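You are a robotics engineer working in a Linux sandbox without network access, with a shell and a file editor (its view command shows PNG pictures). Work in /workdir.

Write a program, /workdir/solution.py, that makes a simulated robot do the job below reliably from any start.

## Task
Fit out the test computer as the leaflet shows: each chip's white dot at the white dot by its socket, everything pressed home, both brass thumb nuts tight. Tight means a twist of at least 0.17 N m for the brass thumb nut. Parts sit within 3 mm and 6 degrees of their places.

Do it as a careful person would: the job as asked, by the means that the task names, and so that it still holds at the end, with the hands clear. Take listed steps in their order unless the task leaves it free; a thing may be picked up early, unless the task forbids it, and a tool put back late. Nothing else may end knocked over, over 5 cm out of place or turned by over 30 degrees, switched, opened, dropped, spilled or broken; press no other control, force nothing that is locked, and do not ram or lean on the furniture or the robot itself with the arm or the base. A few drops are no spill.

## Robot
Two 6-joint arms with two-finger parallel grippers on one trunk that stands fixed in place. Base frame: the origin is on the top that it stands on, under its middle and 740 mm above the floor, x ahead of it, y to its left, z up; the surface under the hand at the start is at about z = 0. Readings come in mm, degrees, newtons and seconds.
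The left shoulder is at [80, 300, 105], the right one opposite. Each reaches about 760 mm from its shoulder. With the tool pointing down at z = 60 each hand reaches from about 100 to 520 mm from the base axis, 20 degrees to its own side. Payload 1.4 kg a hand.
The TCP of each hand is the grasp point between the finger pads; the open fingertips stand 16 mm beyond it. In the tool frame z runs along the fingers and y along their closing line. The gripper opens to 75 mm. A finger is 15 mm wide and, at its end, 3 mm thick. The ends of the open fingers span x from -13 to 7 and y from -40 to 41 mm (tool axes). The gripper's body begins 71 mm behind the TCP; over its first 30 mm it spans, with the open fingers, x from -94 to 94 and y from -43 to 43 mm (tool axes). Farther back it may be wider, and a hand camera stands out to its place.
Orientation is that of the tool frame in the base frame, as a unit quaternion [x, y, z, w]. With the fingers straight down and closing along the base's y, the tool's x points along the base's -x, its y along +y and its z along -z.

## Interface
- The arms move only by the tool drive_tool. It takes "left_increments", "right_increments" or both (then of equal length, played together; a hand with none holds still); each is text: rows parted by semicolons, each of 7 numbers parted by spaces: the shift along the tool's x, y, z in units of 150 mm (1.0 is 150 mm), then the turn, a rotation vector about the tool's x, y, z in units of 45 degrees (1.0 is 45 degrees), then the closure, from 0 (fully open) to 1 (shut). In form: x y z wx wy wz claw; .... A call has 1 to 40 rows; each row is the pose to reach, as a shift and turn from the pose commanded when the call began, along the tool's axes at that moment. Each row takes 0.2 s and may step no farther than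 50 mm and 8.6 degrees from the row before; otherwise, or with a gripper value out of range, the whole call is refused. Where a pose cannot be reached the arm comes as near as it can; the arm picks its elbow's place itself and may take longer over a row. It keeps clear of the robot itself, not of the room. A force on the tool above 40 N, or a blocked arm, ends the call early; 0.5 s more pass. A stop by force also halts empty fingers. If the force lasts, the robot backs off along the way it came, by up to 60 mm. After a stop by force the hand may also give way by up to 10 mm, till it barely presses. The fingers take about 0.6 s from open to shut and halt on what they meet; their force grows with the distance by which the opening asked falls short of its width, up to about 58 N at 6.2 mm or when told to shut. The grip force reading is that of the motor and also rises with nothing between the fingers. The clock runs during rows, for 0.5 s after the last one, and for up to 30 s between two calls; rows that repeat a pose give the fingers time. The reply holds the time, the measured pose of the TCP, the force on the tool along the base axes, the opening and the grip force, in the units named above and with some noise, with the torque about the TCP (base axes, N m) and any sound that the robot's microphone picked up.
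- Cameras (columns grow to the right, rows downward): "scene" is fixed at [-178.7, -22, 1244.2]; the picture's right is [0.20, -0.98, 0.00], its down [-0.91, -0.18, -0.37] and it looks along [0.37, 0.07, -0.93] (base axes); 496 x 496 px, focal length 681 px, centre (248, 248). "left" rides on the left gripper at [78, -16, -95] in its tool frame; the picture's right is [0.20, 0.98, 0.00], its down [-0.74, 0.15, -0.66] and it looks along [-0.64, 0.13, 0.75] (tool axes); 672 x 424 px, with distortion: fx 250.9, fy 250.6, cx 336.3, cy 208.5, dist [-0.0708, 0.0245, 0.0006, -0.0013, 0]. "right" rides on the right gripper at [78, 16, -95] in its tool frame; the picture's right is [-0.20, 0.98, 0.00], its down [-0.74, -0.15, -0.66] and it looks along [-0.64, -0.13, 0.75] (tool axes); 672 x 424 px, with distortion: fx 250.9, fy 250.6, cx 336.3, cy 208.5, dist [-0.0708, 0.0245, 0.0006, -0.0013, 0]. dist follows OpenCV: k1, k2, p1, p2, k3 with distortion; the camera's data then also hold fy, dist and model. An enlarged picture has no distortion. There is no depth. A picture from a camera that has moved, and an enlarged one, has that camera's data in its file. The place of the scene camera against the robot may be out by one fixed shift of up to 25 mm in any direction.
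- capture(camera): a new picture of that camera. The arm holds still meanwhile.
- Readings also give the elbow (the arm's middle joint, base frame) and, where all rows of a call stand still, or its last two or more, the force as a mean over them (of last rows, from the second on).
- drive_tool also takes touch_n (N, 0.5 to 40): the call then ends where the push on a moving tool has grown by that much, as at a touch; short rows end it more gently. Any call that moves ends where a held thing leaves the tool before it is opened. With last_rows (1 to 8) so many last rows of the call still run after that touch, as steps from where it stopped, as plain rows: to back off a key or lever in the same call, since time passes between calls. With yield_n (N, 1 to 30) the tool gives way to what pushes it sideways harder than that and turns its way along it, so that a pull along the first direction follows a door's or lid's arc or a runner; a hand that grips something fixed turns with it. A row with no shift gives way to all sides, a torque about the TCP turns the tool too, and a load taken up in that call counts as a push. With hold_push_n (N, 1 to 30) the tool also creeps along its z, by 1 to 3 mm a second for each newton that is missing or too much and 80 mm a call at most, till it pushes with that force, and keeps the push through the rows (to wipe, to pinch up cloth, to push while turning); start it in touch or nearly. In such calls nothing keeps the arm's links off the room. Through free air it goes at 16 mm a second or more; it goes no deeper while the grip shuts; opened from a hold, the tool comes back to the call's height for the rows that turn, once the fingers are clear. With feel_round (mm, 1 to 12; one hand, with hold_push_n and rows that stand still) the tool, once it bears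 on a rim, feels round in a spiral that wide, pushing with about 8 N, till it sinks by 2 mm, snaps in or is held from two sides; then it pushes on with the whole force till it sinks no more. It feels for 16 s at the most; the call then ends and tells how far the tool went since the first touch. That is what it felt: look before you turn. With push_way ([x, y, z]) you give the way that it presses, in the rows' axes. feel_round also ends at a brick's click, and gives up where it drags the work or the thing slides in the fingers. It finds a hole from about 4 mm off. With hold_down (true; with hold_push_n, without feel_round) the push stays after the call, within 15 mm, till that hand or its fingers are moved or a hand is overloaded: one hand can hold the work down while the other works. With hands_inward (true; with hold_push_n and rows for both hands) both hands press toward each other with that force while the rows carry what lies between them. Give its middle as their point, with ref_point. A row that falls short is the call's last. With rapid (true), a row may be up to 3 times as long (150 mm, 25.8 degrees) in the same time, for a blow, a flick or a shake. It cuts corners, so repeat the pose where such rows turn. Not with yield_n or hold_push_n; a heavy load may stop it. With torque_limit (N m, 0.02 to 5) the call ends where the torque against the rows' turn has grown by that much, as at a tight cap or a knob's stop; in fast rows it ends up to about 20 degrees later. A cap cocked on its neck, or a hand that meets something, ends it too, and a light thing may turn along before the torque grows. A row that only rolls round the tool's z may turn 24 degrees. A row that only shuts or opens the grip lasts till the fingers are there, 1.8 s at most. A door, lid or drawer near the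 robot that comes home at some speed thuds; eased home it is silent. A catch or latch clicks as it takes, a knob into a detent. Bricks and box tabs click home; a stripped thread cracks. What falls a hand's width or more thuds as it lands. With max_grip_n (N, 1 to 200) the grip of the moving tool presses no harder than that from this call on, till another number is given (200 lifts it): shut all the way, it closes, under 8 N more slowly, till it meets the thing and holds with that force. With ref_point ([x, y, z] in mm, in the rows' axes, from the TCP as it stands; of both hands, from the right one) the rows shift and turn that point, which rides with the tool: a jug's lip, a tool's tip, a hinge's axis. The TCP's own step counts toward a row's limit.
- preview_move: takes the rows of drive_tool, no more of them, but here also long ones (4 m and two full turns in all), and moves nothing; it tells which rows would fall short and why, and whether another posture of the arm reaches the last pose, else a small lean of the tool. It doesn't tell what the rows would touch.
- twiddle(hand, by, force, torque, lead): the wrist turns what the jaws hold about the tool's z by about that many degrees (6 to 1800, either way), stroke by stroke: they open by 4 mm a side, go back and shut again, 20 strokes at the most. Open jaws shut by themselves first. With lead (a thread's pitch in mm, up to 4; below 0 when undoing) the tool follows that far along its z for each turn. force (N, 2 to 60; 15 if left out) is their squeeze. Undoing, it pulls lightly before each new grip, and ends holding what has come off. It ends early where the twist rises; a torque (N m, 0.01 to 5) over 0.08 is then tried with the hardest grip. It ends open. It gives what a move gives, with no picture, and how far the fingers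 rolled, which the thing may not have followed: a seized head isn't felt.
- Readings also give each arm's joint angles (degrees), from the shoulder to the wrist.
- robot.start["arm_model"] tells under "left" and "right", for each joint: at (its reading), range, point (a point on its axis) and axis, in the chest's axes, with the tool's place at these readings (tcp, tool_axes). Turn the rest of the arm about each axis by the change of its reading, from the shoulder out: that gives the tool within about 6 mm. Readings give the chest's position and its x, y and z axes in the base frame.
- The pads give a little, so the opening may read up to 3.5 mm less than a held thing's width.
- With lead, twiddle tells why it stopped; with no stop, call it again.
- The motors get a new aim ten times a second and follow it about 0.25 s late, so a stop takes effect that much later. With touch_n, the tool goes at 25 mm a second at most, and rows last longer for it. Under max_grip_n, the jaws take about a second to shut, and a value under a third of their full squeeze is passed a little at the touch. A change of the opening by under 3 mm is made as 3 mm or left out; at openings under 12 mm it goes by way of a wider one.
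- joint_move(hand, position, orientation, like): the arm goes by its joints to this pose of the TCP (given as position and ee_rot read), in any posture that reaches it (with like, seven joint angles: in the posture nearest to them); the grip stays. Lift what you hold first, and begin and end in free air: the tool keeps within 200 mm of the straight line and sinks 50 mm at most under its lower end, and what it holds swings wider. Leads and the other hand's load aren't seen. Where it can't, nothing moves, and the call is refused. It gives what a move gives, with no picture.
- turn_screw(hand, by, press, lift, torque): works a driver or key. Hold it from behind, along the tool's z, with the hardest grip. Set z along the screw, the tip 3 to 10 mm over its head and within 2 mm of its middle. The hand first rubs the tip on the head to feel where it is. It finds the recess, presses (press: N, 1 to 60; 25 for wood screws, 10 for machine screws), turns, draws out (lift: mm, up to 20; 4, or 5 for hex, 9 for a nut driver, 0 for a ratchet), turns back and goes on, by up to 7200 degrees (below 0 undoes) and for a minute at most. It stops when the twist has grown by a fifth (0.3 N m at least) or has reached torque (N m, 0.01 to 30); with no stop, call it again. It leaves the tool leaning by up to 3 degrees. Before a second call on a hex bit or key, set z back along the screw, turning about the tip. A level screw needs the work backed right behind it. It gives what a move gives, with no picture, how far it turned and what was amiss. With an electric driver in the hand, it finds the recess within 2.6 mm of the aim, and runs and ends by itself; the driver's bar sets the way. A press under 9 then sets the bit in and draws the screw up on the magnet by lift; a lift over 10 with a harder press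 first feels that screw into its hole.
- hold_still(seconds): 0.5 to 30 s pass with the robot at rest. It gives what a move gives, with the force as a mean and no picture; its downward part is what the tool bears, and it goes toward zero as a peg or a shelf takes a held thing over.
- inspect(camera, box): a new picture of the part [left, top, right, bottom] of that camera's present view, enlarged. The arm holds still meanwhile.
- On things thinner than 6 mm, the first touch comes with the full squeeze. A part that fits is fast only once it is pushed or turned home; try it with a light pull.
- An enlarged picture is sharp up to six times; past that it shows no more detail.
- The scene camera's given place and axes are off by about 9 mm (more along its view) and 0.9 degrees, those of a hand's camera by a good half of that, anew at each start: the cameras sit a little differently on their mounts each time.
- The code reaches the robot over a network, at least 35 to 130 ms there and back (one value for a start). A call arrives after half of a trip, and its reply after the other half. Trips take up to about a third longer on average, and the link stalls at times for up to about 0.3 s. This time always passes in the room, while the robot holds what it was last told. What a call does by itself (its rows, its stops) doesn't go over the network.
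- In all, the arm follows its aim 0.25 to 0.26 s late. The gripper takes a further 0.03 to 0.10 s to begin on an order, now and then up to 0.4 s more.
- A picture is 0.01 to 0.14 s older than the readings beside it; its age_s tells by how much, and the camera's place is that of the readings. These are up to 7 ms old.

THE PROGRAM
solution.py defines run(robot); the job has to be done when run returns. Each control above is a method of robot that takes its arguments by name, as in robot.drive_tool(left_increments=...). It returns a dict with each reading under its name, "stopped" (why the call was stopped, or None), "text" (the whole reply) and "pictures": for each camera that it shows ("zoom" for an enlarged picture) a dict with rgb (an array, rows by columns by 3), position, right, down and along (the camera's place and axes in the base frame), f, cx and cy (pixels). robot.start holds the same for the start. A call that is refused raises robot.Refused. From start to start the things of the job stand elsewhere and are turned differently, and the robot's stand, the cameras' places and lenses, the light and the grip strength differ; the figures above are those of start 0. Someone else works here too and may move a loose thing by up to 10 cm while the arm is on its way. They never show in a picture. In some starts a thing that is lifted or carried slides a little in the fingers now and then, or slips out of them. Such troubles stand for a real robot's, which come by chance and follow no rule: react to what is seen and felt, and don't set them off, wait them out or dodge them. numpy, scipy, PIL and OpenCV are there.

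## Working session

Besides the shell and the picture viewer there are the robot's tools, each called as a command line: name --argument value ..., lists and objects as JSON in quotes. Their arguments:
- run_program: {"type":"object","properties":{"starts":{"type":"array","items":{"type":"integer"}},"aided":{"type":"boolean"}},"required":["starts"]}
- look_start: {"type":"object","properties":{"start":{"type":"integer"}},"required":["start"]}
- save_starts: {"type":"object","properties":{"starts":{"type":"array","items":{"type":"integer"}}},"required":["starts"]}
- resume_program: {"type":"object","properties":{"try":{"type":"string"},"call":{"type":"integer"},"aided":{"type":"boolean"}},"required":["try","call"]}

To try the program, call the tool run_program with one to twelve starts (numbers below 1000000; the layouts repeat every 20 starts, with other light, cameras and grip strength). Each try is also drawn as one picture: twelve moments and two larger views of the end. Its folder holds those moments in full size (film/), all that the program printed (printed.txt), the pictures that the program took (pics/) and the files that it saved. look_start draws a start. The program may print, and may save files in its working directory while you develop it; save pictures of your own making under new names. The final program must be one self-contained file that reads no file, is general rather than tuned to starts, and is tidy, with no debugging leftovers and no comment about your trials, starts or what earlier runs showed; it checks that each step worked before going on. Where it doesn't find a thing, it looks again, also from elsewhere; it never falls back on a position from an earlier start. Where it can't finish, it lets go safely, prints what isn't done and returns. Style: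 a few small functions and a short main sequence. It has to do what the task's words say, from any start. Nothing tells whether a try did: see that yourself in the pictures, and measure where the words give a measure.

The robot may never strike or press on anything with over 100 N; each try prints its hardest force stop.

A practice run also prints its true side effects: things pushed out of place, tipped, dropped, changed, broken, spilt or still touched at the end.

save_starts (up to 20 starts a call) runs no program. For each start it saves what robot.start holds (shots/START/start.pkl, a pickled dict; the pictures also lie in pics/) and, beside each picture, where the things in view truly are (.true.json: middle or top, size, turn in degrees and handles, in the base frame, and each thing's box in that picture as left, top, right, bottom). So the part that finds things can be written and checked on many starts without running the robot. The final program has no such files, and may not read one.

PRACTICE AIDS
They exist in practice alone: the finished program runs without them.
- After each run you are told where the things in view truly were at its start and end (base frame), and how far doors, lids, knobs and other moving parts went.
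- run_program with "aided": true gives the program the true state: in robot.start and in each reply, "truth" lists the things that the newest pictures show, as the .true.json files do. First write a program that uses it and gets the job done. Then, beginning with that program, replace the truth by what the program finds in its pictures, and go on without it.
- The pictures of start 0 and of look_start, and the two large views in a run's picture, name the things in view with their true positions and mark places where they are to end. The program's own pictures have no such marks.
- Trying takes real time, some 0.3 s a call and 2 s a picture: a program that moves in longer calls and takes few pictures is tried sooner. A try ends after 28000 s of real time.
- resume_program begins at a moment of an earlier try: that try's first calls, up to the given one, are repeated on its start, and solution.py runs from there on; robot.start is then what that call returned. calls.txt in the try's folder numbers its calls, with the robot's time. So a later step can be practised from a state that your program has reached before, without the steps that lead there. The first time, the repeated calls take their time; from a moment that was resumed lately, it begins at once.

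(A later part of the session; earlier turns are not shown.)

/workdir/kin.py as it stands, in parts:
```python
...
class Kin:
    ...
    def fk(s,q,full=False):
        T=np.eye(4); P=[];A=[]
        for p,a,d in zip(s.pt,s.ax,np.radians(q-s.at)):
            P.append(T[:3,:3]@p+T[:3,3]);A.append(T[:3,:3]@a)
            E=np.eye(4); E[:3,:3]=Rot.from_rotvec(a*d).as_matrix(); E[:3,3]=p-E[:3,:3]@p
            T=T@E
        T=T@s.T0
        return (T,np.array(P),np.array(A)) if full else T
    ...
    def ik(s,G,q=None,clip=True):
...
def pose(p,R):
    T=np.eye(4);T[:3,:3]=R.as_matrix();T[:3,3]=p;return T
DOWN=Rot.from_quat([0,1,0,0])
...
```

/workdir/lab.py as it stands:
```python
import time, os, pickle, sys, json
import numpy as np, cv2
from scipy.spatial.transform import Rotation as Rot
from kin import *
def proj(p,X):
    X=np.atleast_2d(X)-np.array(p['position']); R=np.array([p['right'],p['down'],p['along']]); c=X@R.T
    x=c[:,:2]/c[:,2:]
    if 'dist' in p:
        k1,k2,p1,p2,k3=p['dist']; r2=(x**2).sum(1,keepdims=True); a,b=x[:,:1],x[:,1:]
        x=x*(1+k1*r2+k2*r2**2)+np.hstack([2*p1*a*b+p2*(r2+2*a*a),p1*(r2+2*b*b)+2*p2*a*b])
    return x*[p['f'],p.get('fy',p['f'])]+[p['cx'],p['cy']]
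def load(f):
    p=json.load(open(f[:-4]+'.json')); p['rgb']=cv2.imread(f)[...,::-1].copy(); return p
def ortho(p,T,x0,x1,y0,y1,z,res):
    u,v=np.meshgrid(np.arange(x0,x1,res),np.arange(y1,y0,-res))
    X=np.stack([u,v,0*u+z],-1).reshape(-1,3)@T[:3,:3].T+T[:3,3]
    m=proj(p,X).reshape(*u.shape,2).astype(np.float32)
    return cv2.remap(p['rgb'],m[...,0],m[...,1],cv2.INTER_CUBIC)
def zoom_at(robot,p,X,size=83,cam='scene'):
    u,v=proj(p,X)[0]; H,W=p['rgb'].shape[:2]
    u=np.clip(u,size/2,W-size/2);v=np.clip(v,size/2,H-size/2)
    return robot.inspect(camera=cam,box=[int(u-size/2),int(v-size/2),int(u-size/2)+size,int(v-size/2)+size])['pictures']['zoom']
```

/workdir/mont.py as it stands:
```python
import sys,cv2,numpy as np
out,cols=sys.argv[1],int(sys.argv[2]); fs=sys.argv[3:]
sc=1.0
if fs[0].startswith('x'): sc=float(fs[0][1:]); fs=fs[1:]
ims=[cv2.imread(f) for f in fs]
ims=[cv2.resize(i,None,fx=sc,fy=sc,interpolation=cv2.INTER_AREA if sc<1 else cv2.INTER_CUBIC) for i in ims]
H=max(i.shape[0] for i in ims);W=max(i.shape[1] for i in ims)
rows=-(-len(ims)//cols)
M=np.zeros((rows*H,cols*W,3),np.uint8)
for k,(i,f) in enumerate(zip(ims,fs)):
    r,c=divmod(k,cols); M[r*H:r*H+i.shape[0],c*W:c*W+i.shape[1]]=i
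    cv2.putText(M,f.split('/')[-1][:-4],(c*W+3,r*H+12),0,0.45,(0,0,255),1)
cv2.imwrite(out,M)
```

run_program --starts '[6,9,16]' --aided true

```text
start 6: the program ran to its end; ended at 1 s after 16 calls; force stops 0; side effects: none; picture: runs/005_start6/film.png
truly, at the start (base frame, mm): card clamp bar middle [451.0, 63.0, 4.0], turned 2.0 degrees; processor chip middle [203.0, 226.0, 16.0], turned -93.0 degrees; video chip middle [295.0, 262.0, 16.0], turned 87.0 degrees; test rom chip middle [207.0, 300.0, 16.0], turned 87.0 degrees; test rom chip middle [251.0, 290.0, 16.0], turned -93.0 degrees; clock chip middle [248.0, 222.0, 18.0], turned -93.0 degrees; heat sink middle [459.0, 330.0, 6.0], turned 49.0 degrees; blade fuse middle [147.0, 27.0, 3.0], turned 143.0 degrees; blade fuse middle [151.0, 112.0, 3.0], turned 65.0 degrees; memory module middle [146.0, -208.0, 20.0], turned -89.0 degrees; memory module middle [174.0, -208.0, 20.0], turned -89.0 degrees; memory module middle [202.0, -208.0, 20.0], turned -89.0 degrees; memory module middle [230.0, -208.0, 20.0], turned -89.0 degrees; blue plug-in card middle [300.0, -207.0, 41.0], turned -89.0 degrees; yellow plug-in card middle [334.0, -207.0, 41.0], turned -89.0 degrees; red plug-in card middle [266.0, -207.0, 41.0], turned -89.0 degrees
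truly, at the end (base frame, mm): card clamp bar middle [451.0, 63.0, 4.0], turned 2.0 degrees; processor chip middle [203.0, 226.0, 16.0], turned -93.0 degrees; video chip middle [295.0, 262.0, 16.0], turned 87.0 degrees; test rom chip middle [207.0, 300.0, 16.0], turned 87.0 degrees; test rom chip middle [251.0, 290.0, 16.0], turned -93.0 degrees; clock chip middle [248.0, 222.0, 18.0], turned -93.0 degrees; heat sink middle [459.0, 330.0, 6.0], turned 49.0 degrees; blade fuse middle [147.0, 27.0, 3.0], turned 143.0 degrees; blade fuse middle [151.0, 112.0, 3.0], turned 65.0 degrees; memory module middle [146.0, -208.0, 20.0], turned -89.0 degrees; memory module middle [174.0, -208.0, 20.0], turned -89.0 degrees; memory module middle [202.0, -208.0, 20.0], turned -89.0 degrees; memory module middle [230.0, -208.0, 20.0], turned -89.0 degrees; blue plug-in card middle [300.0, -207.0, 41.0], turned -89.0 degrees; yellow plug-in card middle [334.0, -207.0, 41.0], turned -89.0 degrees; red plug-in card middle [266.0, -207.0, 41.0], turned -89.0 degrees
[326.  40.   8.]
[{'name': 'card clamp bar', 'centre': [451.0, 63.0, 4.0], 'size': [18.0, 118.0, 8.0], 'yaw': 2.0, 'tilt': 0, 'foot_top_z': [0.0, 8.0]}, {'name': 'processor chip', 'centre': [203.0, 226.0, 16.0], 'size': [51.0, 16.0, 8.0], 'yaw': -93.0, 'tilt': 0, 'foot_top_z': [12.0, 20.0]}, {'name': 'video chip', 'centre': [295.0, 262.0, 16.0], 'size': [51.0, 16.0, 8.0], 'yaw': 87.0, 'tilt': 0, 'foot_top_z': [12.0, 20.0]}, {'name': 'test rom chip', 'centre': [207.0, 300.0, 16.0], 'size': [36.0, 16.0, 8.0], 'yaw': 87.0, 'tilt': 0, 'foot_top_z': [12.0, 20.0]}, {'name': 'test rom chip', 'centre': [251.0, 290.0, 16.0], 'size': [36.0, 16.0, 8.0], 'yaw': -93.0, 'tilt': 0, 'foot_top_z': [12.0, 20.0]}, {'name': 'clock chip', 'centre':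 [248.0, 222.0, 18.0], 'size': [30.0, 16.0, 13.0], 'yaw': -93.0, 'tilt': 0, 'foot_top_z': [12.0, 25.0]}, {'name': 'heat sink', 'centre': [459.0, 330.0, 6.0], 'size': [54.0, 19.0, 13.0], 'yaw': 49.0, 'tilt': 0, 'foot_top_z': [0.0, 13.0]}, {'name': 'blade fuse', 'centre': [147.0, 27.0, 3.0], 'size': [19.0, 5.0, 19.0], 'yaw': 143.0, 'tilt': 90, 'foot_top_z': [0.0, 5.0]}, {'name': 'blade fuse', 'centre': [151.0, 112.0, 3.0], 'size': [19.0, 5.0, 19.0], 'yaw': 65.0, 'tilt': 90, 'foot_top_z': [0.0, 5.0]}, {'name': 'memory module', 'centre': [146.0, -208.0, 20.0], 'size': [89.0, 4.0, 24.0], 'yaw': -89.0, 'tilt': 2, 'foot_top_z': [7.0, 32.0]}, {'name': 'memory module', 'centre': [174.0, -208.0, 20.0], 'size': [89.0, 4.0, 24.0], 'yaw': -89.0, 'tilt': 2, 'foot_top_z': [7.0, 32.0]}, {'name': 'memory module', 'centre': [202.0, -208.0, 20.0], 'size': [89.0, 4.0, 24.0], 'yaw': -89.0, 'tilt': 2, 'foot_top_z': [7.0, 32.0]}, {'name': 'memory module', 'centre': [230.0, -208.0, 20.0], 'size': [89.0, 4.0, 24.0], 'yaw': -89.0, 'tilt': 2, 'foot_top_z': [7.0, 32.0]}, {'name': 'blue plug-in card', 'centre': [300.0, -207.0, 41.0], 'size': [100.0, 4.0, 68.0], 'yaw': -89.0, 'tilt': 1, 'foot_top_z': [7.0, 75.0]}, {'name': 'yellow plug-in card', 'centre': [334.0, -207.0, 41.0], 'size': [100.0, 4.0, 68.0], 'yaw': -89.0, 'tilt': 1, 'foot_top_z': [7.0, 75.0]}, {'name': 'red plug-in card', 'centre': [266.0, -207.0, 41.0], 'size': [100.0, 4.0, 68.0], 'yaw': -89.0, 'tilt': 1, 'foot_top_z': [7.0, 75.0]}]
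card clamp bar
processor chip
video chip
test rom chip
clock chip
heat sink
blade fuse
memory module
blue plug-in card
yellow plug-in card
red plug-in card

start 9: the program ran to its end; ended at 1 s after 17 calls; force stops 0; side effects: none; picture: runs/005_start9/film.png
truly, at the start (base frame, mm): card clamp bar middle [466.0, 159.0, 4.0], turned 174.0 degrees; processor chip middle [240.0, 222.0, 16.0], turned -90.0 degrees; video chip middle [330.0, 263.0, 16.0], turned 90.0 degrees; test rom chip middle [240.0, 296.0, 16.0], turned 90.0 degrees; test rom chip middle [285.0, 289.0, 16.0], turned -90.0 degrees; clock chip middle [285.0, 221.0, 18.0], turned -90.0 degrees; heat sink middle [340.0, 380.0, 6.0], turned 10.0 degrees; blade fuse middle [363.0, 181.0, 3.0], turned -69.0 degrees; memory module middle [208.0, -200.0, 20.0], turned -102.0 degrees; memory module middle [235.0, -206.0, 20.0], turned -102.0 degrees; memory module middle [262.0, -211.0, 20.0], turned -102.0 degrees; blue plug-in card middle [331.0, -225.0, 41.0], turned -102.0 degrees; yellow plug-in card middle [364.0, -232.0, 41.0], turned -102.0 degrees; red plug-in card middle [297.0, -219.0, 41.0], turned -102.0 degrees; brass thumb nut middle [456.0, -41.0, 7.0], turned 53.0 degrees; brass thumb nut middle [453.0, -93.0, 7.0], turned -10.0 degrees
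truly, at the end (base frame, mm): card clamp bar middle [466.0, 159.0, 4.0], turned 174.0 degrees; processor chip middle [240.0, 222.0, 16.0], turned -90.0 degrees; video chip middle [330.0, 263.0, 16.0], turned 90.0 degrees; test rom chip middle [240.0, 296.0, 16.0], turned 90.0 degrees; test rom chip middle [285.0, 289.0, 16.0], turned -90.0 degrees; clock chip middle [285.0, 221.0, 18.0], turned -90.0 degrees; heat sink middle [340.0, 380.0, 6.0], turned 10.0 degrees; blade fuse middle [363.0, 181.0, 3.0], turned -69.0 degrees; memory module middle [208.0, -200.0, 20.0], turned -102.0 degrees; memory module middle [235.0, -206.0, 20.0], turned -102.0 degrees; memory module middle [262.0, -211.0, 20.0], turned -102.0 degrees; blue plug-in card middle [331.0, -225.0, 41.0], turned -102.0 degrees; yellow plug-in card middle [364.0, -232.0, 41.0], turned -102.0 degrees; red plug-in card middle [297.0, -219.0, 41.0], turned -102.0 degrees; brass thumb nut middle [456.0, -41.0, 7.0], turned 53.0 degrees; brass thumb nut middle [453.0, -93.0, 7.0], turned -10.0 degrees
[270.  70.   8.]
[{'name': 'card clamp bar', 'centre': [466.0, 159.0, 4.0], 'size': [18.0, 118.0, 8.0], 'yaw': 174.0, 'tilt': 0, 'foot_top_z': [0.0, 8.0]}, {'name': 'processor chip', 'centre': [240.0, 222.0, 16.0], 'size': [51.0, 16.0, 8.0], 'yaw': -90.0, 'tilt': 0, 'foot_top_z': [12.0, 20.0]}, {'name': 'video chip', 'centre': [330.0, 263.0, 16.0], 'size': [51.0, 16.0, 8.0], 'yaw': 90.0, 'tilt': 0, 'foot_top_z': [12.0, 20.0]}, {'name': 'test rom chip', 'centre': [240.0, 296.0, 16.0], 'size': [36.0, 16.0, 8.0], 'yaw': 90.0, 'tilt': 0, 'foot_top_z': [12.0, 20.0]}, {'name': 'test rom chip', 'centre': [285.0, 289.0, 16.0], 'size': [36.0, 16.0, 8.0], 'yaw': -90.0, 'tilt': 0, 'foot_top_z': [12.0, 20.0]}, {'name':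 'clock chip', 'centre': [285.0, 221.0, 18.0], 'size': [30.0, 16.0, 13.0], 'yaw': -90.0, 'tilt': 0, 'foot_top_z': [12.0, 25.0]}, {'name': 'heat sink', 'centre': [340.0, 380.0, 6.0], 'size': [54.0, 19.0, 13.0], 'yaw': 10.0, 'tilt': 0, 'foot_top_z': [0.0, 13.0]}, {'name': 'blade fuse', 'centre': [363.0, 181.0, 3.0], 'size': [19.0, 5.0, 19.0], 'yaw': -69.0, 'tilt': 90, 'foot_top_z': [0.0, 5.0]}, {'name': 'memory module', 'centre': [208.0, -200.0, 20.0], 'size': [89.0, 4.0, 24.0], 'yaw': -102.0, 'tilt': 2, 'foot_top_z': [7.0, 32.0]}, {'name': 'memory module', 'centre': [235.0, -206.0, 20.0], 'size': [89.0, 4.0, 24.0], 'yaw': -102.0, 'tilt': 2, 'foot_top_z': [7.0, 32.0]}, {'name': 'memory module', 'centre': [262.0, -211.0, 20.0], 'size': [89.0, 4.0, 24.0], 'yaw': -102.0, 'tilt': 2, 'foot_top_z': [7.0, 32.0]}, {'name': 'blue plug-in card', 'centre': [331.0, -225.0, 41.0], 'size': [100.0, 4.0, 68.0], 'yaw': -102.0, 'tilt': 1, 'foot_top_z': [7.0, 75.0]}, {'name': 'yellow plug-in card', 'centre': [364.0, -232.0, 41.0], 'size': [100.0, 4.0, 68.0], 'yaw': -102.0, 'tilt': 1, 'foot_top_z': [7.0, 75.0]}, {'name': 'red plug-in card', 'centre': [297.0, -219.0, 41.0], 'size': [100.0, 4.0, 68.0], 'yaw': -102.0, 'tilt': 1, 'foot_top_z': [7.0, 75.0]}, {'name': 'brass thumb nut', 'centre': [456.0, -41.0, 7.0], 'size': [22.0, 22.0, 13.0], 'yaw': 53.0, 'tilt': 0, 'foot_top_z': [0.0, 13.0]}, {'name': 'brass thumb nut', 'centre': [453.0, -93.0, 7.0], 'size': [22.0, 22.0, 13.0], 'yaw': -10.0, 'tilt': 0, 'foot_top_z': [0.0, 13.0]}]
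card clamp bar
processor chip
video chip
test rom chip
clock chip
heat sink
blade fuse
memory module
blue plug-in card
yellow plug-in card
red plug-in card
brass thumb nut

start 16: the program ran to its end; ended at 1 s after 16 calls; force stops 0; side effects: none; picture: runs/005_start16/film.png
truly, at the start (base frame, mm): card clamp bar middle [477.0, 44.0, 4.0], turned 1.0 degrees; processor chip middle [233.0, 204.0, 16.0], turned -86.0 degrees; video chip middle [320.0, 251.0, 16.0], turned 94.0 degrees; test rom chip middle [228.0, 278.0, 16.0], turned 94.0 degrees; test rom chip middle [273.0, 274.0, 16.0], turned -86.0 degrees; clock chip middle [278.0, 206.0, 18.0], turned -86.0 degrees; heat sink middle [384.0, 363.0, 6.0], turned -144.0 degrees; blade fuse middle [482.0, -5.0, 11.0], turned 159.0 degrees; blade fuse middle [447.0, 106.0, 3.0], turned 5.0 degrees; memory module middle [166.0, -205.0, 20.0], turned -85.0 degrees; memory module middle [194.0, -202.0, 20.0], turned -85.0 degrees; memory module middle [222.0, -200.0, 20.0], turned -85.0 degrees; memory module middle [250.0, -197.0, 20.0], turned -85.0 degrees; blue plug-in card middle [319.0, -191.0, 41.0], turned -85.0 degrees; yellow plug-in card middle [353.0, -187.0, 41.0], turned -85.0 degrees; red plug-in card middle [285.0, -194.0, 41.0], turned -85.0 degrees
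truly, at the end (base frame, mm): card clamp bar middle [477.0, 44.0, 4.0], turned 1.0 degrees; processor chip middle [233.0, 204.0, 16.0], turned -86.0 degrees; video chip middle [320.0, 251.0, 16.0], turned 94.0 degrees; test rom chip middle [228.0, 278.0, 16.0], turned 94.0 degrees; test rom chip middle [273.0, 274.0, 16.0], turned -86.0 degrees; clock chip middle [278.0, 206.0, 18.0], turned -86.0 degrees; heat sink middle [384.0, 363.0, 6.0], turned -144.0 degrees; blade fuse middle [482.0, -5.0, 11.0], turned 159.0 degrees; blade fuse middle [447.0, 106.0, 3.0], turned 5.0 degrees; memory module middle [166.0, -205.0, 20.0], turned -85.0 degrees; memory module middle [194.0, -202.0, 20.0], turned -85.0 degrees; memory module middle [222.0, -200.0, 20.0], turned -85.0 degrees; memory module middle [250.0, -197.0, 20.0], turned -85.0 degrees; blue plug-in card middle [319.0, -191.0, 41.0], turned -85.0 degrees; yellow plug-in card middle [353.0, -187.0, 41.0], turned -85.0 degrees; red plug-in card middle [285.0, -194.0, 41.0], turned -85.0 degrees
[306.  38.   8.]
[{'name': 'card clamp bar', 'centre': [477.0, 44.0, 4.0], 'size': [18.0, 118.0, 8.0], 'yaw': 1.0, 'tilt': 0, 'foot_top_z': [0.0, 8.0]}, {'name': 'processor chip', 'centre': [233.0, 204.0, 16.0], 'size': [51.0, 16.0, 8.0], 'yaw': -86.0, 'tilt': 0, 'foot_top_z': [12.0, 20.0]}, {'name': 'video chip', 'centre': [320.0, 251.0, 16.0], 'size': [51.0, 16.0, 8.0], 'yaw': 94.0, 'tilt': 0, 'foot_top_z': [12.0, 20.0]}, {'name': 'test rom chip', 'centre': [228.0, 278.0, 16.0], 'size': [36.0, 16.0, 8.0], 'yaw': 94.0, 'tilt': 0, 'foot_top_z': [12.0, 20.0]}, {'name': 'test rom chip', 'centre': [273.0, 274.0, 16.0], 'size': [36.0, 16.0, 8.0], 'yaw': -86.0, 'tilt': 0, 'foot_top_z': [12.0, 20.0]}, {'name': 'clock chip', 'centre':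 [278.0, 206.0, 18.0], 'size': [30.0, 16.0, 13.0], 'yaw': -86.0, 'tilt': 0, 'foot_top_z': [12.0, 25.0]}, {'name': 'heat sink', 'centre': [384.0, 363.0, 6.0], 'size': [54.0, 19.0, 13.0], 'yaw': -144.0, 'tilt': 0, 'foot_top_z': [0.0, 13.0]}, {'name': 'blade fuse', 'centre': [482.0, -5.0, 11.0], 'size': [19.0, 5.0, 19.0], 'yaw': 159.0, 'tilt': 90, 'foot_top_z': [8.0, 13.0]}, {'name': 'blade fuse', 'centre': [447.0, 106.0, 3.0], 'size': [19.0, 5.0, 19.0], 'yaw': 5.0, 'tilt': 90, 'foot_top_z': [0.0, 5.0]}, {'name': 'memory module', 'centre': [166.0, -205.0, 20.0], 'size': [89.0, 4.0, 24.0], 'yaw': -85.0, 'tilt': 2, 'foot_top_z': [7.0, 32.0]}, {'name': 'memory module', 'centre': [194.0, -202.0, 20.0], 'size': [89.0, 4.0, 24.0], 'yaw': -85.0, 'tilt': 2, 'foot_top_z': [7.0, 32.0]}, {'name': 'memory module', 'centre': [222.0, -200.0, 20.0], 'size': [89.0, 4.0, 24.0], 'yaw': -85.0, 'tilt': 2, 'foot_top_z': [7.0, 32.0]}, {'name': 'memory module', 'centre': [250.0, -197.0, 20.0], 'size': [89.0, 4.0, 24.0], 'yaw': -85.0, 'tilt': 2, 'foot_top_z': [7.0, 32.0]}, {'name': 'blue plug-in card', 'centre': [319.0, -191.0, 41.0], 'size': [100.0, 4.0, 68.0], 'yaw': -85.0, 'tilt': 1, 'foot_top_z': [7.0, 75.0]}, {'name': 'yellow plug-in card', 'centre': [353.0, -187.0, 41.0], 'size': [100.0, 4.0, 68.0], 'yaw': -85.0, 'tilt': 1, 'foot_top_z': [7.0, 75.0]}, {'name': 'red plug-in card', 'centre': [285.0, -194.0, 41.0], 'size': [100.0, 4.0, 68.0], 'yaw': -85.0, 'tilt': 1, 'foot_top_z': [7.0, 75.0]}]
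card clamp bar
processor chip
video chip
test rom chip
clock chip
heat sink
blade fuse
memory module
blue plug-in card
yellow plug-in card
red plug-in card
```

```bash
cd /workdir; python3 mont.py v/a.png 3 runs/005_start6/pics/00[1-6]_zoom.png;  python3 mont.py v/b.png 3 runs/005_start9/pics/00[2-5]_zoom.png runs/005_start9/pics/{009,012}_zoom.png
```

```text
(no output)
```

View /workdir/v/a.png

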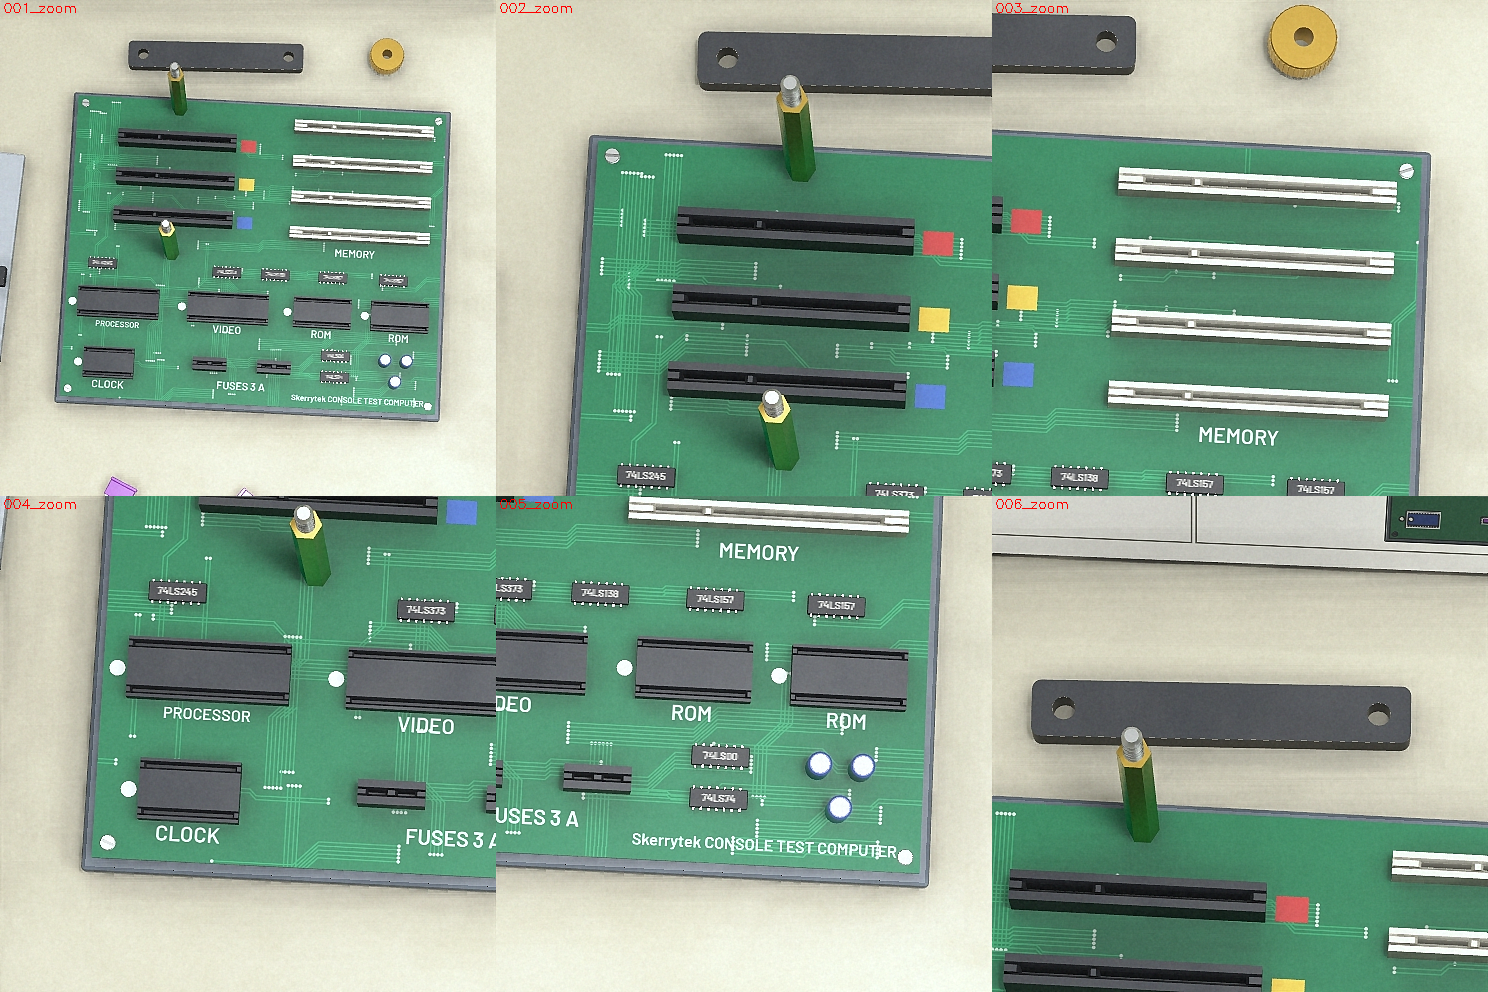

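View /workdir/v/b.png

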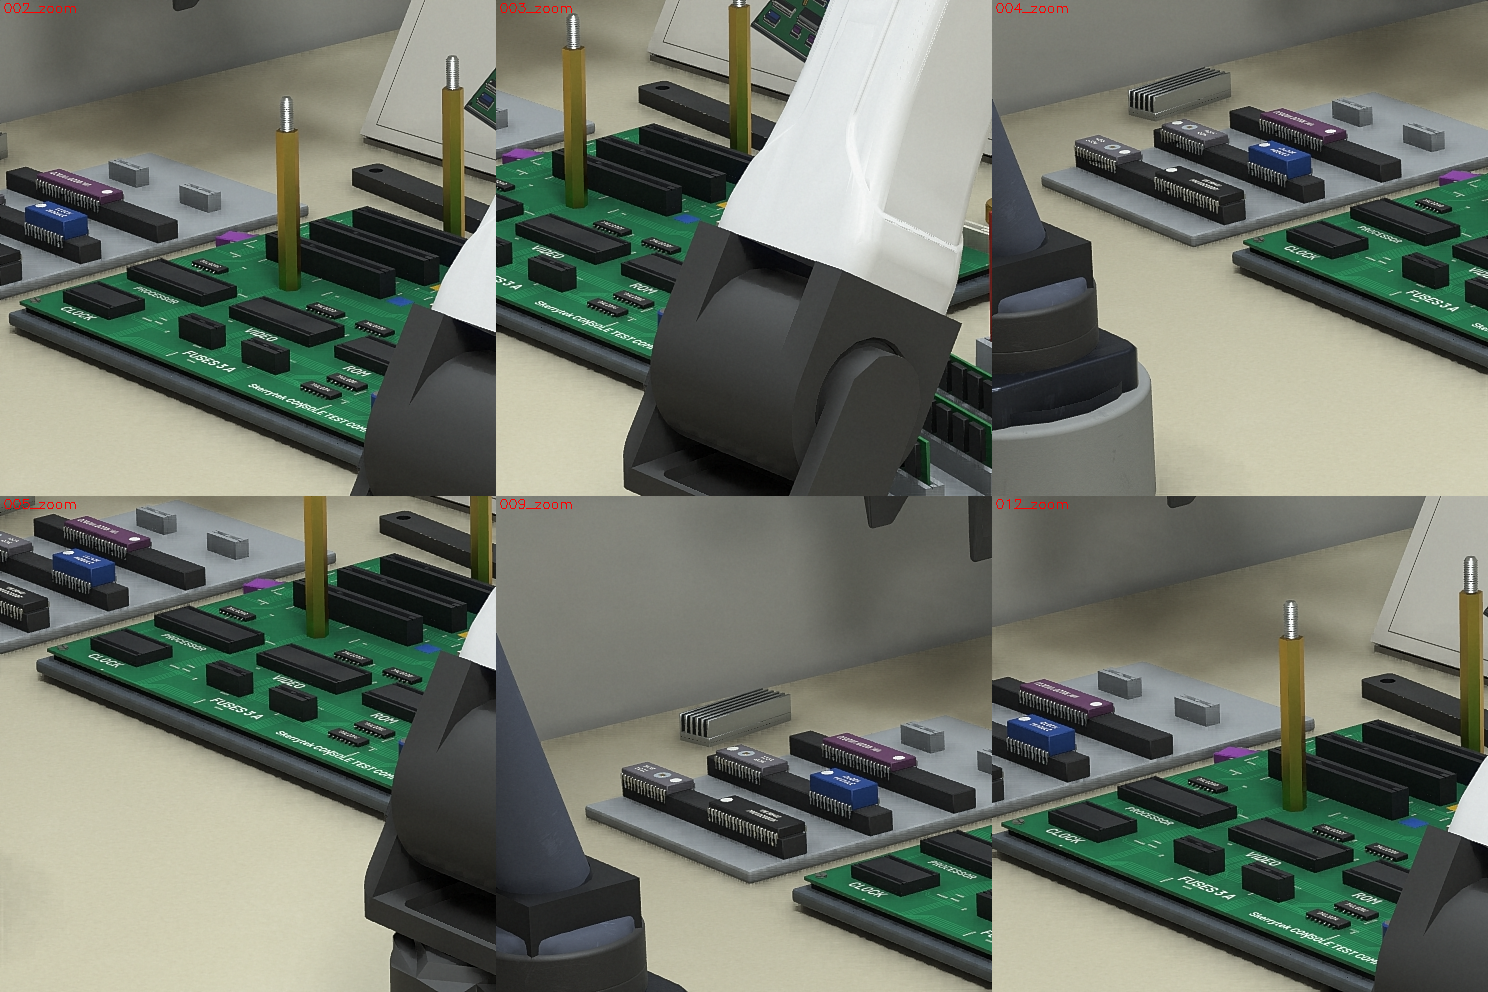

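```bash
cd /workdir; cat > o1.py <<'E'
from lab import *
p=load('runs/005_start6/pics/001_zoom.png')
def back(p,uv,z):
    R=np.array([p['right'],p['down'],p['along']]); d=np.c_[(np.array(uv,float)-[p['cx'],p['cy']])/p['f'],np.ones(len(uv))]@R
    return p['position']+d*((z-p['position'][2])/d[:,2:])
s=back(p,[[86,103],[439,121],[428,406.5],[67.5,388]],10); print(s, np.linalg.norm(s-np.roll(s,1,0),axis=1))
print(np.linalg.norm(np.diff(back(p,[[143,54.5],[289,58]],8),axis=0)))
c=s.mean(0); u=s[1]-s[0]+s[2]-s[3]; a=np.arctan2(u[1],u[0]); T=pose([c[0],c[1],0],Rot.from_euler('z',a))
o=ortho(p,T,-140,140,-115,115,10,0.2)
for k in range(2,6):
    q=load(f'runs/005_start6/pics/00{k}_zoom.png'); o2=ortho(q,T,-140,140,-115,115,10,0.2); m=cv2.erode((o2.sum(2)>0).astype(np.uint8),np.ones((9,9)))>0; o[m]=o2[m]
o=o[...,::-1].copy()
for x in range(-140,141,20):
    cv2.line(o,((x+140)*5,0),((x+140)*5,1150),(0,255,255),1); cv2.putText(o,str(x),((x+140)*5+2,12),0,0.45,(0,0,255),1)
for y in range(-100,101,20):
    cv2.line(o,(0,(115-y)*5),(1400,(115-y)*5),(0,255,255),1); cv2.putText(o,str(y),(2,(115-y)*5-2),0,0.45,(0,0,255),1)
cv2.imwrite('v/a.png',o); print(T)
E
python3 o1.py
```

```text
[[420.81516994 156.50409967  10.        ]
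 [421.59953533 -83.24354085  10.        ]
 [226.35142601 -84.14878569  10.        ]
 [225.3634988  155.18360867  10.        ]] [195.45613177 239.74892359 195.25020784 239.33443336]
99.70679752975857
[[ 3.69934113e-03  9.99993157e-01  0.00000000e+00  3.23532408e+02]
 [-9.99993157e-01  3.69934113e-03 -0.00000000e+00  3.60738455e+01]
 [-0.00000000e+00  0.00000000e+00  1.00000000e+00  0.00000000e+00]
 [ 0.00000000e+00  0.00000000e+00  0.00000000e+00  1.00000000e+00]]
```

View /workdir/v/a.png

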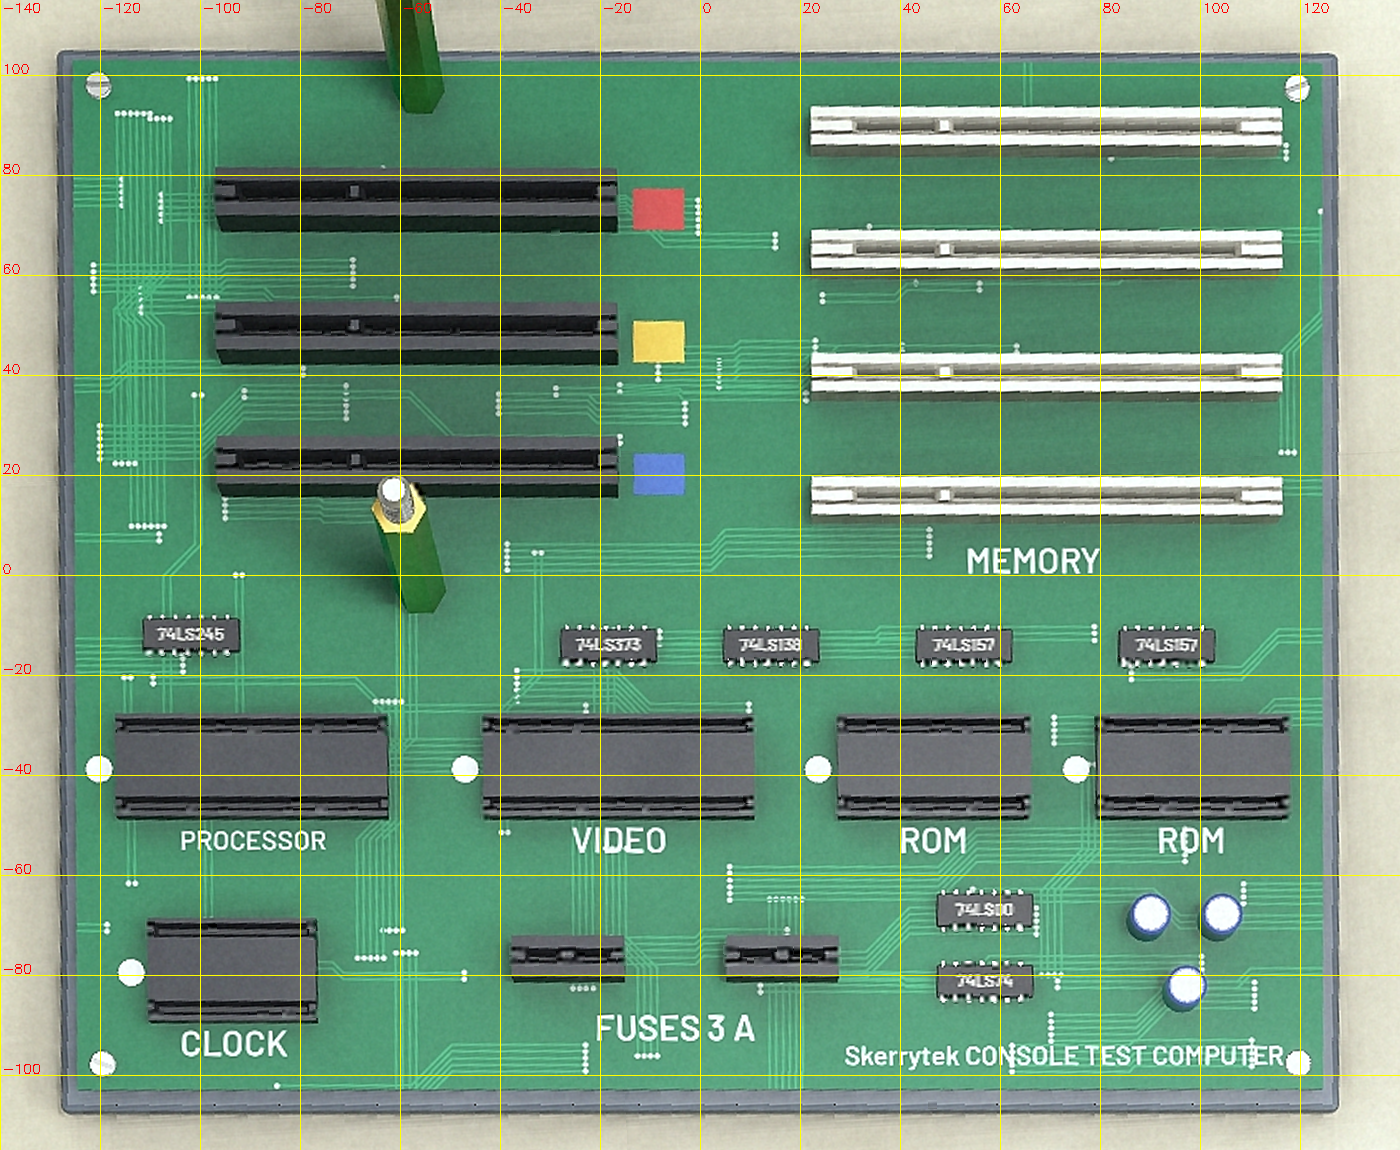

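```bash
cd /workdir; cat >> lab.py <<'E'
inv=np.linalg.inv
def rv(T): return Rot.from_matrix(T[:3,:3]).as_rotvec()
def tool(p,yaw=0,lean=0,to=0):
    """tool down, rolled by yaw, fingertips leaning toward compass direction 'to'"""
    a=np.radians(to); return pose(p,Rot.from_rotvec(np.radians(lean)*np.array([np.sin(a),-np.cos(a),0]))*Rot.from_euler('z',yaw,degrees=True)*DOWN)
LOG=[]
def out(*a):
    print(*a,file=open('log.txt','a'))
class Arm:
    def __init__(s,robot,h):
        s.robot,s.h=robot,h; s.k=Kin(robot.start if 'arm_model' in robot.start else pickle.load(open('/workdir/shots/0/start.pkl','rb')),h); s.claw=0; s.read(robot.start); s.cmd=s.T.copy()
    def read(s,r):
        s.r=r; s.T=pose(r[s.h+'_position'],Rot.from_quat(r[s.h+'_ee_rot'])); s.q=np.array(r[s.h+'_joint angles'])[[0,1,3,4,5,6]]; s.F=np.array(r[s.h+'_force'])
    def play(s,Ts,**kw):
        for i in range(0,len(Ts),40):
            L=[]
            for T in Ts[i:i+40]:
                D=inv(s.cmd)@T; L.append(' '.join('%.5f'%x for x in np.r_[D[:3,3]/150,np.degrees(rv(D))/45,s.claw]))
            r=s.robot.drive_tool(**{s.h+'_increments':';'.join(L)},**kw); s.read(r); s.cmd=T.copy()
            if r['stopped'] or 'out of reach' in r['text']:
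                out('STOP',r['stopped'],[l for l in r['text'].split('\n') if 'reach' in l]); s.cmd=s.T.copy(); break
        return r
    def line(s,G,step=25,hold=0,**kw):
        D=inv(s.cmd)@G; w=rv(D); n=int(max(1,np.ceil(np.linalg.norm(D[:3,3])/step),np.ceil(np.degrees(np.linalg.norm(w))/8)))
        return s.play([s.cmd@pose(D[:3,3]*k/n,Rot.from_rotvec(w*k/n)) for k in list(range(1,n+1))+[n]*hold],**kw)
    def ok(s,G):
        q0=s.k.at.copy(); b=G[:2,3]-s.k.pt[0][:2]; q0[0]=np.degrees(np.arctan2(b[1],b[0]))*s.k.ax[0][2]
        q,e=s.k.ik(G,q0)
        return q if e<0.5 and (q>s.k.rng[:,0]+3).all() and (q<s.k.rng[:,1]-3).all() else None
    def travel(s,G,zmin=None):
        q=s.ok(G)
        if q is None: return None
        q0=s.k.ik(s.cmd,s.q)[0]
        n=int(max(np.abs(q-q0).max()/4,np.linalg.norm(G[:3,3]-s.cmd[:3,3])/30))+1
        while 1:
            Ts=[s.k.fk(q0+(q-q0)*k/n) for k in range(n+1)]
            if max(np.degrees(np.linalg.norm(rv(inv(a)@b))) for a,b in zip(Ts,Ts[1:]))<8 and max(np.linalg.norm((a-b)[:3,3]) for a,b in zip(Ts,Ts[1:]))<45: break
            n+=2
        if zmin and min(T[2,3] for T in Ts)<zmin: return None
        return s.play(Ts[1:])
    def snap(s,tag='',box=None):
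        p=(s.robot.inspect(camera=s.h,box=box)['pictures']['zoom'] if box else s.robot.capture(camera=s.h)['pictures'][s.h])
        LOG.append(dict(tag=tag,h=s.h,pic=dict(p),T=s.T,q=s.q,cmd=s.cmd,F=s.F,w=s.r[s.h+'_grip_width'])); return p
def save(robot): pickle.dump((robot.start.get('arm_model'),LOG),open('log.pkl','wb'))
E
cat > solution.py <<'E'
import sys; sys.path.insert(0,'/workdir')
from lab import *
def run(robot):
    rng=np.random.default_rng(1)
    for h,sg in (('left',1),('right',-1)):
        A=Arm(robot,h); home=tool([330,sg*300,175],0,15,0)
        A.travel(home); n=0
        while n<28:
            p=np.array([rng.uniform(230,400),36+rng.uniform(-110,110),rng.uniform(140,200)]); yaw=rng.uniform(-150,150)
            G=tool(p,yaw,rng.uniform(0,30),rng.uniform(-180,180))
            cam=G@[78,0,-95,1]
            if cam[2]<170 or cam[0]>430 or np.linalg.norm(cam[:2]-[323,36])>130: continue
            if A.travel(G,135) is None: continue
            n+=1; A.snap('cal'); out(h,n,A.q,(A.T-A.cmd)[:3,3].round(1),np.degrees(rv(A.T@inv(A.cmd))).round(2),A.F)
        G=tool([330,36+sg*60,150],0,14,-sg*40)
        A.travel(G); A.snap('base')
        for ax in range(6):
            for d in (4,-4):
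                q=A.k.ik(G,A.q)[0]; q[ax]+=d*(1 if ax>0 else 1)
                if ax==1 and d>0: q[2]-=4
                if ax==2 and d>0: q[1]-=4
                A.line(A.k.fk(q)); A.line(G); A.snap(f'back{ax}{d:+d}'); out(h,ax,d,A.q,(A.T-A.cmd)[:3,3].round(1),np.degrees(rv(A.T@inv(A.cmd))).round(2),A.F)
        A.travel(home)
    save(robot)
E
```

```text
(no output)
```

run_program --starts '[6]'

```text
start 6: the program ran to its end; ended at 317 s after 195 calls; force stops 0; side effects: none; picture: runs/006_start6/film.png
truly, at the start (base frame, mm): card clamp bar middle [451.0, 63.0, 4.0], turned 2.0 degrees; processor chip middle [203.0, 226.0, 16.0], turned -93.0 degrees; video chip middle [295.0, 262.0, 16.0], turned 87.0 degrees; test rom chip middle [207.0, 300.0, 16.0], turned 87.0 degrees; test rom chip middle [251.0, 290.0, 16.0], turned -93.0 degrees; clock chip middle [248.0, 222.0, 18.0], turned -93.0 degrees; heat sink middle [459.0, 330.0, 6.0], turned 49.0 degrees; blade fuse middle [147.0, 27.0, 3.0], turned 143.0 degrees; blade fuse middle [151.0, 112.0, 3.0], turned 65.0 degrees; memory module middle [146.0, -208.0, 20.0], turned -89.0 degrees; memory module middle [174.0, -208.0, 20.0], turned -89.0 degrees; memory module middle [202.0, -208.0, 20.0], turned -89.0 degrees; memory module middle [230.0, -208.0, 20.0], turned -89.0 degrees; blue plug-in card middle [300.0, -207.0, 41.0], turned -89.0 degrees; yellow plug-in card middle [334.0, -207.0, 41.0], turned -89.0 degrees; red plug-in card middle [266.0, -207.0, 41.0], turned -89.0 degrees
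truly, at the end (base frame, mm): card clamp bar middle [451.0, 63.0, 4.0], turned 2.0 degrees; processor chip middle [203.0, 226.0, 16.0], turned -93.0 degrees; video chip middle [295.0, 262.0, 16.0], turned 87.0 degrees; test rom chip middle [207.0, 300.0, 16.0], turned 87.0 degrees; test rom chip middle [251.0, 290.0, 16.0], turned -93.0 degrees; clock chip middle [248.0, 222.0, 18.0], turned -93.0 degrees; heat sink middle [459.0, 330.0, 6.0], turned 49.0 degrees; blade fuse middle [147.0, 27.0, 3.0], turned 143.0 degrees; blade fuse middle [151.0, 112.0, 3.0], turned 65.0 degrees; memory module middle [146.0, -208.0, 20.0], turned -89.0 degrees; memory module middle [174.0, -208.0, 20.0], turned -89.0 degrees; memory module middle [202.0, -208.0, 20.0], turned -89.0 degrees; memory module middle [230.0, -208.0, 20.0], turned -89.0 degrees; blue plug-in card middle [300.0, -207.0, 41.0], turned -89.0 degrees; yellow plug-in card middle [334.0, -207.0, 41.0], turned -89.0 degrees; red plug-in card middle [266.0, -207.0, 41.0], turned -89.0 degrees
```

```bash
cd /workdir; cat runs/006_start6/log.txt | awk 'NR<=14 || (NR>28 && NR<=44)'; grep -c STOP runs/006_start6/log.txt
```

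```text
left 1 [ 56.   24.8  69.9  77.1 110.8 -86.9] [ 0.7  1.9 -0.2] [-0.32  0.17  0.36] [-3.5  6.2 -3.9]
left 2 [ 52.2  38.6  43.7  81.3 101.9  26.2] [-1.  -0.1 -0.8] [ 0.27 -0.34 -0.5 ] [-0.4 -0.7  0.1]
left 3 [ 23.3  10.7  89.7  83.6  74.9 102.6] [-0. -1. -2.] [ 0.28 -0.02 -0.8 ] [ 4.3 -1.9  1.8]
left 4 [ 35.2   4.3 101.4  52.1  71.5  37.6] [ 0.6  1.  -1. ] [0.49 0.23 0.6 ] [ 1.3 -0.5  0. ]
left 5 [ 41.3   7.5  93.1  79.2  81.6 106.4] [-0.2  1.  -0.4] [-0.27 -0.12 -0.17] [0.4 0.9 0.2]
left 6 [22.3  9.9 86.1 84.3 87.8 98.7] [-2.1 -2.5 -0.6] [-0.21  0.13 -0.21] [ 0.  -0.2 -0.2]
left 7 [ 40.5  20.4  71.3  82.1  96.  102.6] [-2.3  1.5 -1.2] [-0.23  0.57 -0.05] [-3.3  3.8 -2.8]
left 8 [ 60.1  20.8  69.5  82.6  94.5 -42.4] [ 0.5  0.5 -1.3] [ 0.02 -0.11  0.52] [-0.5  0.   0.5]
left 9 [20.9 14.5 82.8 82.1 64.4 39.2] [ 0.3 -1.2 -2. ] [ 0.53 -0.17 -0.58] [ 5.  -1.7  1.7]
left 10 [ 29.4 -13.5 112.7  72.2  86.4 106.7] [ 0.5  0.4 -0.6] [-0.22  0.41 -0.15] [ 2.4 -0.5  1.5]
left 11 [ 29.9  13.5  75.8  78.2 107.8  80.5] [-1.9 -1.4  0.6] [-0.15 -0.16 -0.17] [-0.5  1.   0.3]
left 12 [29.4  0.2 99.2 77.6 79.9 70.3] [ 0.4 -0.3 -0.5] [ 0.1   0.02 -0.05] [ 1.7 -1.6  1. ]
left 13 [41.6 26.2 57.  80.7 88.2  0.2] [-0.1 -0.   0.3] [-0.2   0.32  0.38] [-5.1  5.5 -5.5]
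left 14 [ 52.   10.   90.   81.4  89.7 -86.9] [ 0.9 -1.4 -1.2] [-0.05  0.17  0.34] [0.3 1.2 0.1]
left 0 4 [32.3  9.8 88.3 68.3 88.1 32.3] [-1.1  0.1 -1.4] [ 0.17  0.15 -0.11] [-3.4  1.2 -2.2]
left 0 -4 [32.1  9.7 88.2 68.3 88.3 32.4] [ 0.   1.4 -0.9] [0.15 0.05 0.12] [ 3.3 -1.7  2.3]
left 1 4 [32.  10.2 87.8 68.3 88.2 32.4] [ 1.4  0.4 -1.1] [0.15 0.05 0.12] [ 3.  -1.7  1.9]
left 1 -4 [32.1  9.4 87.9 68.5 88.2 32.4] [0.2 0.8 2.6] [-0.09 -0.41  0.14] [ 1.7 -1.2  2.8]
left 2 4 [32.3  9.4 88.6 68.3 88.3 32.6] [-2.5  0.8 -0.7] [0.15 0.05 0.12] [-3.6  3.3 -2.8]
left 2 -4 [32.4  9.6 87.9 68.2 88.2 32.5] [-0.2 -1.4  1.5] [-0.18 -0.43 -0.1 ] [-2.9  2.6 -2.4]
left 3 4 [32.2  9.7 88.2 68.5 88.2 32.4] [-1.4  0.6 -0.1] [0.16 0.16 0.  ] [ 2.5 -1.5  1.8]
left 3 -4 [32.3  9.8 88.1 68.1 88.2 32.4] [ 0.  -1.  -0.4] [-0.06 -0.21 -0.22] [-3.5  2.5 -2.7]
left 4 4 [32.3  9.7 88.1 68.4 88.4 32.4] [-0.5  0.2  0. ] [ 0.16 -0.07  0.02] [ 2.3 -0.8  0.1]
left 4 -4 [32.1  9.7 88.1 68.3 87.9 32.5] [-0.6 -0.1  0. ] [-0.19  0.16 -0.03] [-2.5  2.1 -2.5]
left 5 4 [32.4  9.7 88.  68.6 88.1 32.5] [-1.6 -0.4  0.3] [0.16 0.16 0.  ] [ 2.8 -2.1  1.7]
left 5 -4 [32.   9.7 88.1 68.4 88.  32.3] [-0.3  0.6 -0.1] [0.04 0.05 0.  ] [-0.4 -0.7 -0.7]
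right 1 [ 40.7  11.4  81.5  78.5  83.2 101.7] [ 0.9 -1.4 -0.1] [-0.16 -0.1   0.1 ] [2.4 1.  1.4]
right 2 [ 44.3  28.7  59.3  74.4  87.2 -11.3] [-0.3 -0.8  0.7] [-0.02  0.2  -0.32] [-3.6 -5.3 -3.5]
right 3 [ 65.5  18.3  82.2  75.4 109.4 -74.5] [ 0.8  0.2 -1.1] [ 0.01  0.33 -0.18] [2.2 4.9 1. ]
right 4 [34.  19.  75.3 69.5 86.1 65.6] [-1.2 -0.3 -2.3] [-0.5   0.12  0.22] [-3.4 -2.2 -1.6]
0
```

```bash
cd /workdir; cat >> lab.py <<'E'
def snap_at(A,X,w=224,tag=''):
    c=np.array([78,-16 if A.h=='left' else 16,-95.]); s=1 if A.h=='left' else -1
    p=A.robot.start['pictures'][A.h]; T0=pose(A.robot.start[A.h+'_position'],Rot.from_quat(A.robot.start[A.h+'_ee_rot']))
    u,v=proj(p,(T0@inv(A.T)@np.r_[X,1])[:3])[0]; h=int(w*424/672)
    u=int(np.clip(u-w/2,0,672-w)); v=int(np.clip(v-h/2,0,424-h))
    return A.snap(tag,[u,v,u+w,v+h])
E
cat > solution.py <<'E'
import sys; sys.path.insert(0,'/workdir')
from lab import *
def run(robot):
    L=Arm(robot,'left'); R=Arm(robot,'right')
    def view(A,X,yaw,lean=0,to=0,h=60,w=300,fwd=35,tag=''):
        G=tool(np.array(X,float)+[0,0,h]+Rot.from_euler('z',yaw,degrees=True).apply([fwd,0,0]),yaw,lean,to)
        U=G.copy(); U[2,3]=max(130,U[2,3])
        for l in (0,10,20):
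            b=U[:2,3]-A.k.pt[0][:2]; U2=tool(U[:3,3],yaw,lean+l,np.degrees(np.arctan2(b[1],b[0])))
            if A.ok(U2) is not None: break
        if A.ok(G) is None or A.ok(U2) is None: out('no',tag); return
        A.travel(U2); A.line(G); snap_at(A,X,w,tag); out(len(LOG),tag); A.line(U2)
    view(L,[250,260,15],0,h=70,w=500,tag='tray')
    view(L,[250,260,15],-90,h=70,w=500,tag='tray')
    view(L,[203,226,16],-90,h=35,w=260,fwd=15,tag='cpu')
    view(L,[207,300,16],-90,h=35,w=260,fwd=15,tag='rom')
    view(L,[248,222,16],60,h=35,w=260,fwd=15,tag='clock')
    view(L,[295,262,16],0,h=35,w=300,fwd=15,tag='video')
    view(L,[340,262,10],0,h=35,w=300,fwd=15,tag='holders')
    view(L,[459,330,6],0,h=35,w=260,fwd=15,tag='sink')
    view(L,[459,330,6],70,h=35,w=260,fwd=15,tag='sink')
    view(L,[151,112,3],-90,h=35,w=130,fwd=15,tag='fuse')
    view(L,[151,112,3],-150,h=35,w=130,fwd=15,tag='fuse')
    view(L,[147,27,3],-60,h=35,w=130,fwd=15,tag='fuse')
    view(L,[246,41,15],0,h=40,w=260,fwd=15,tag='fuseholder')
    view(L,[284,125,15],-70,h=40,w=260,fwd=15,tag='socket')
    L.travel(tool([330,300,175],0,15,0))
    view(R,[230,-208,20],90,h=100,w=560,fwd=70,tag='rack')
    view(R,[230,-208,20],-90,h=100,w=560,fwd=70,tag='rack')
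    view(R,[200,-208,20],0,h=100,w=560,fwd=80,tag='rack')
    view(R,[146,-208,20],60,h=35,w=360,fwd=15,tag='mem')
    view(R,[266,-208,50],0,h=70,w=400,fwd=15,tag='card')
    view(R,[334,-208,50],120,h=70,w=400,fwd=35,tag='card')
    view(R,[350,-35,15],60,h=50,w=360,fwd=15,tag='memslot')
    view(R,[455,-45,7],40,10,30,h=45,w=200,fwd=15,tag='nut')
    for A in (L,R):
        A.travel(tool([250,np.sign(A.T[1,3])*430,130],0))
        for c in (0,0.5,0.8,1):
            A.claw=c; A.line(A.cmd,hold=4); A.snap('fingers',[0,0,672,424]); A.snap('fingers',[236,130,436,256])
    save(robot)
E
```

```text
(no output)
```

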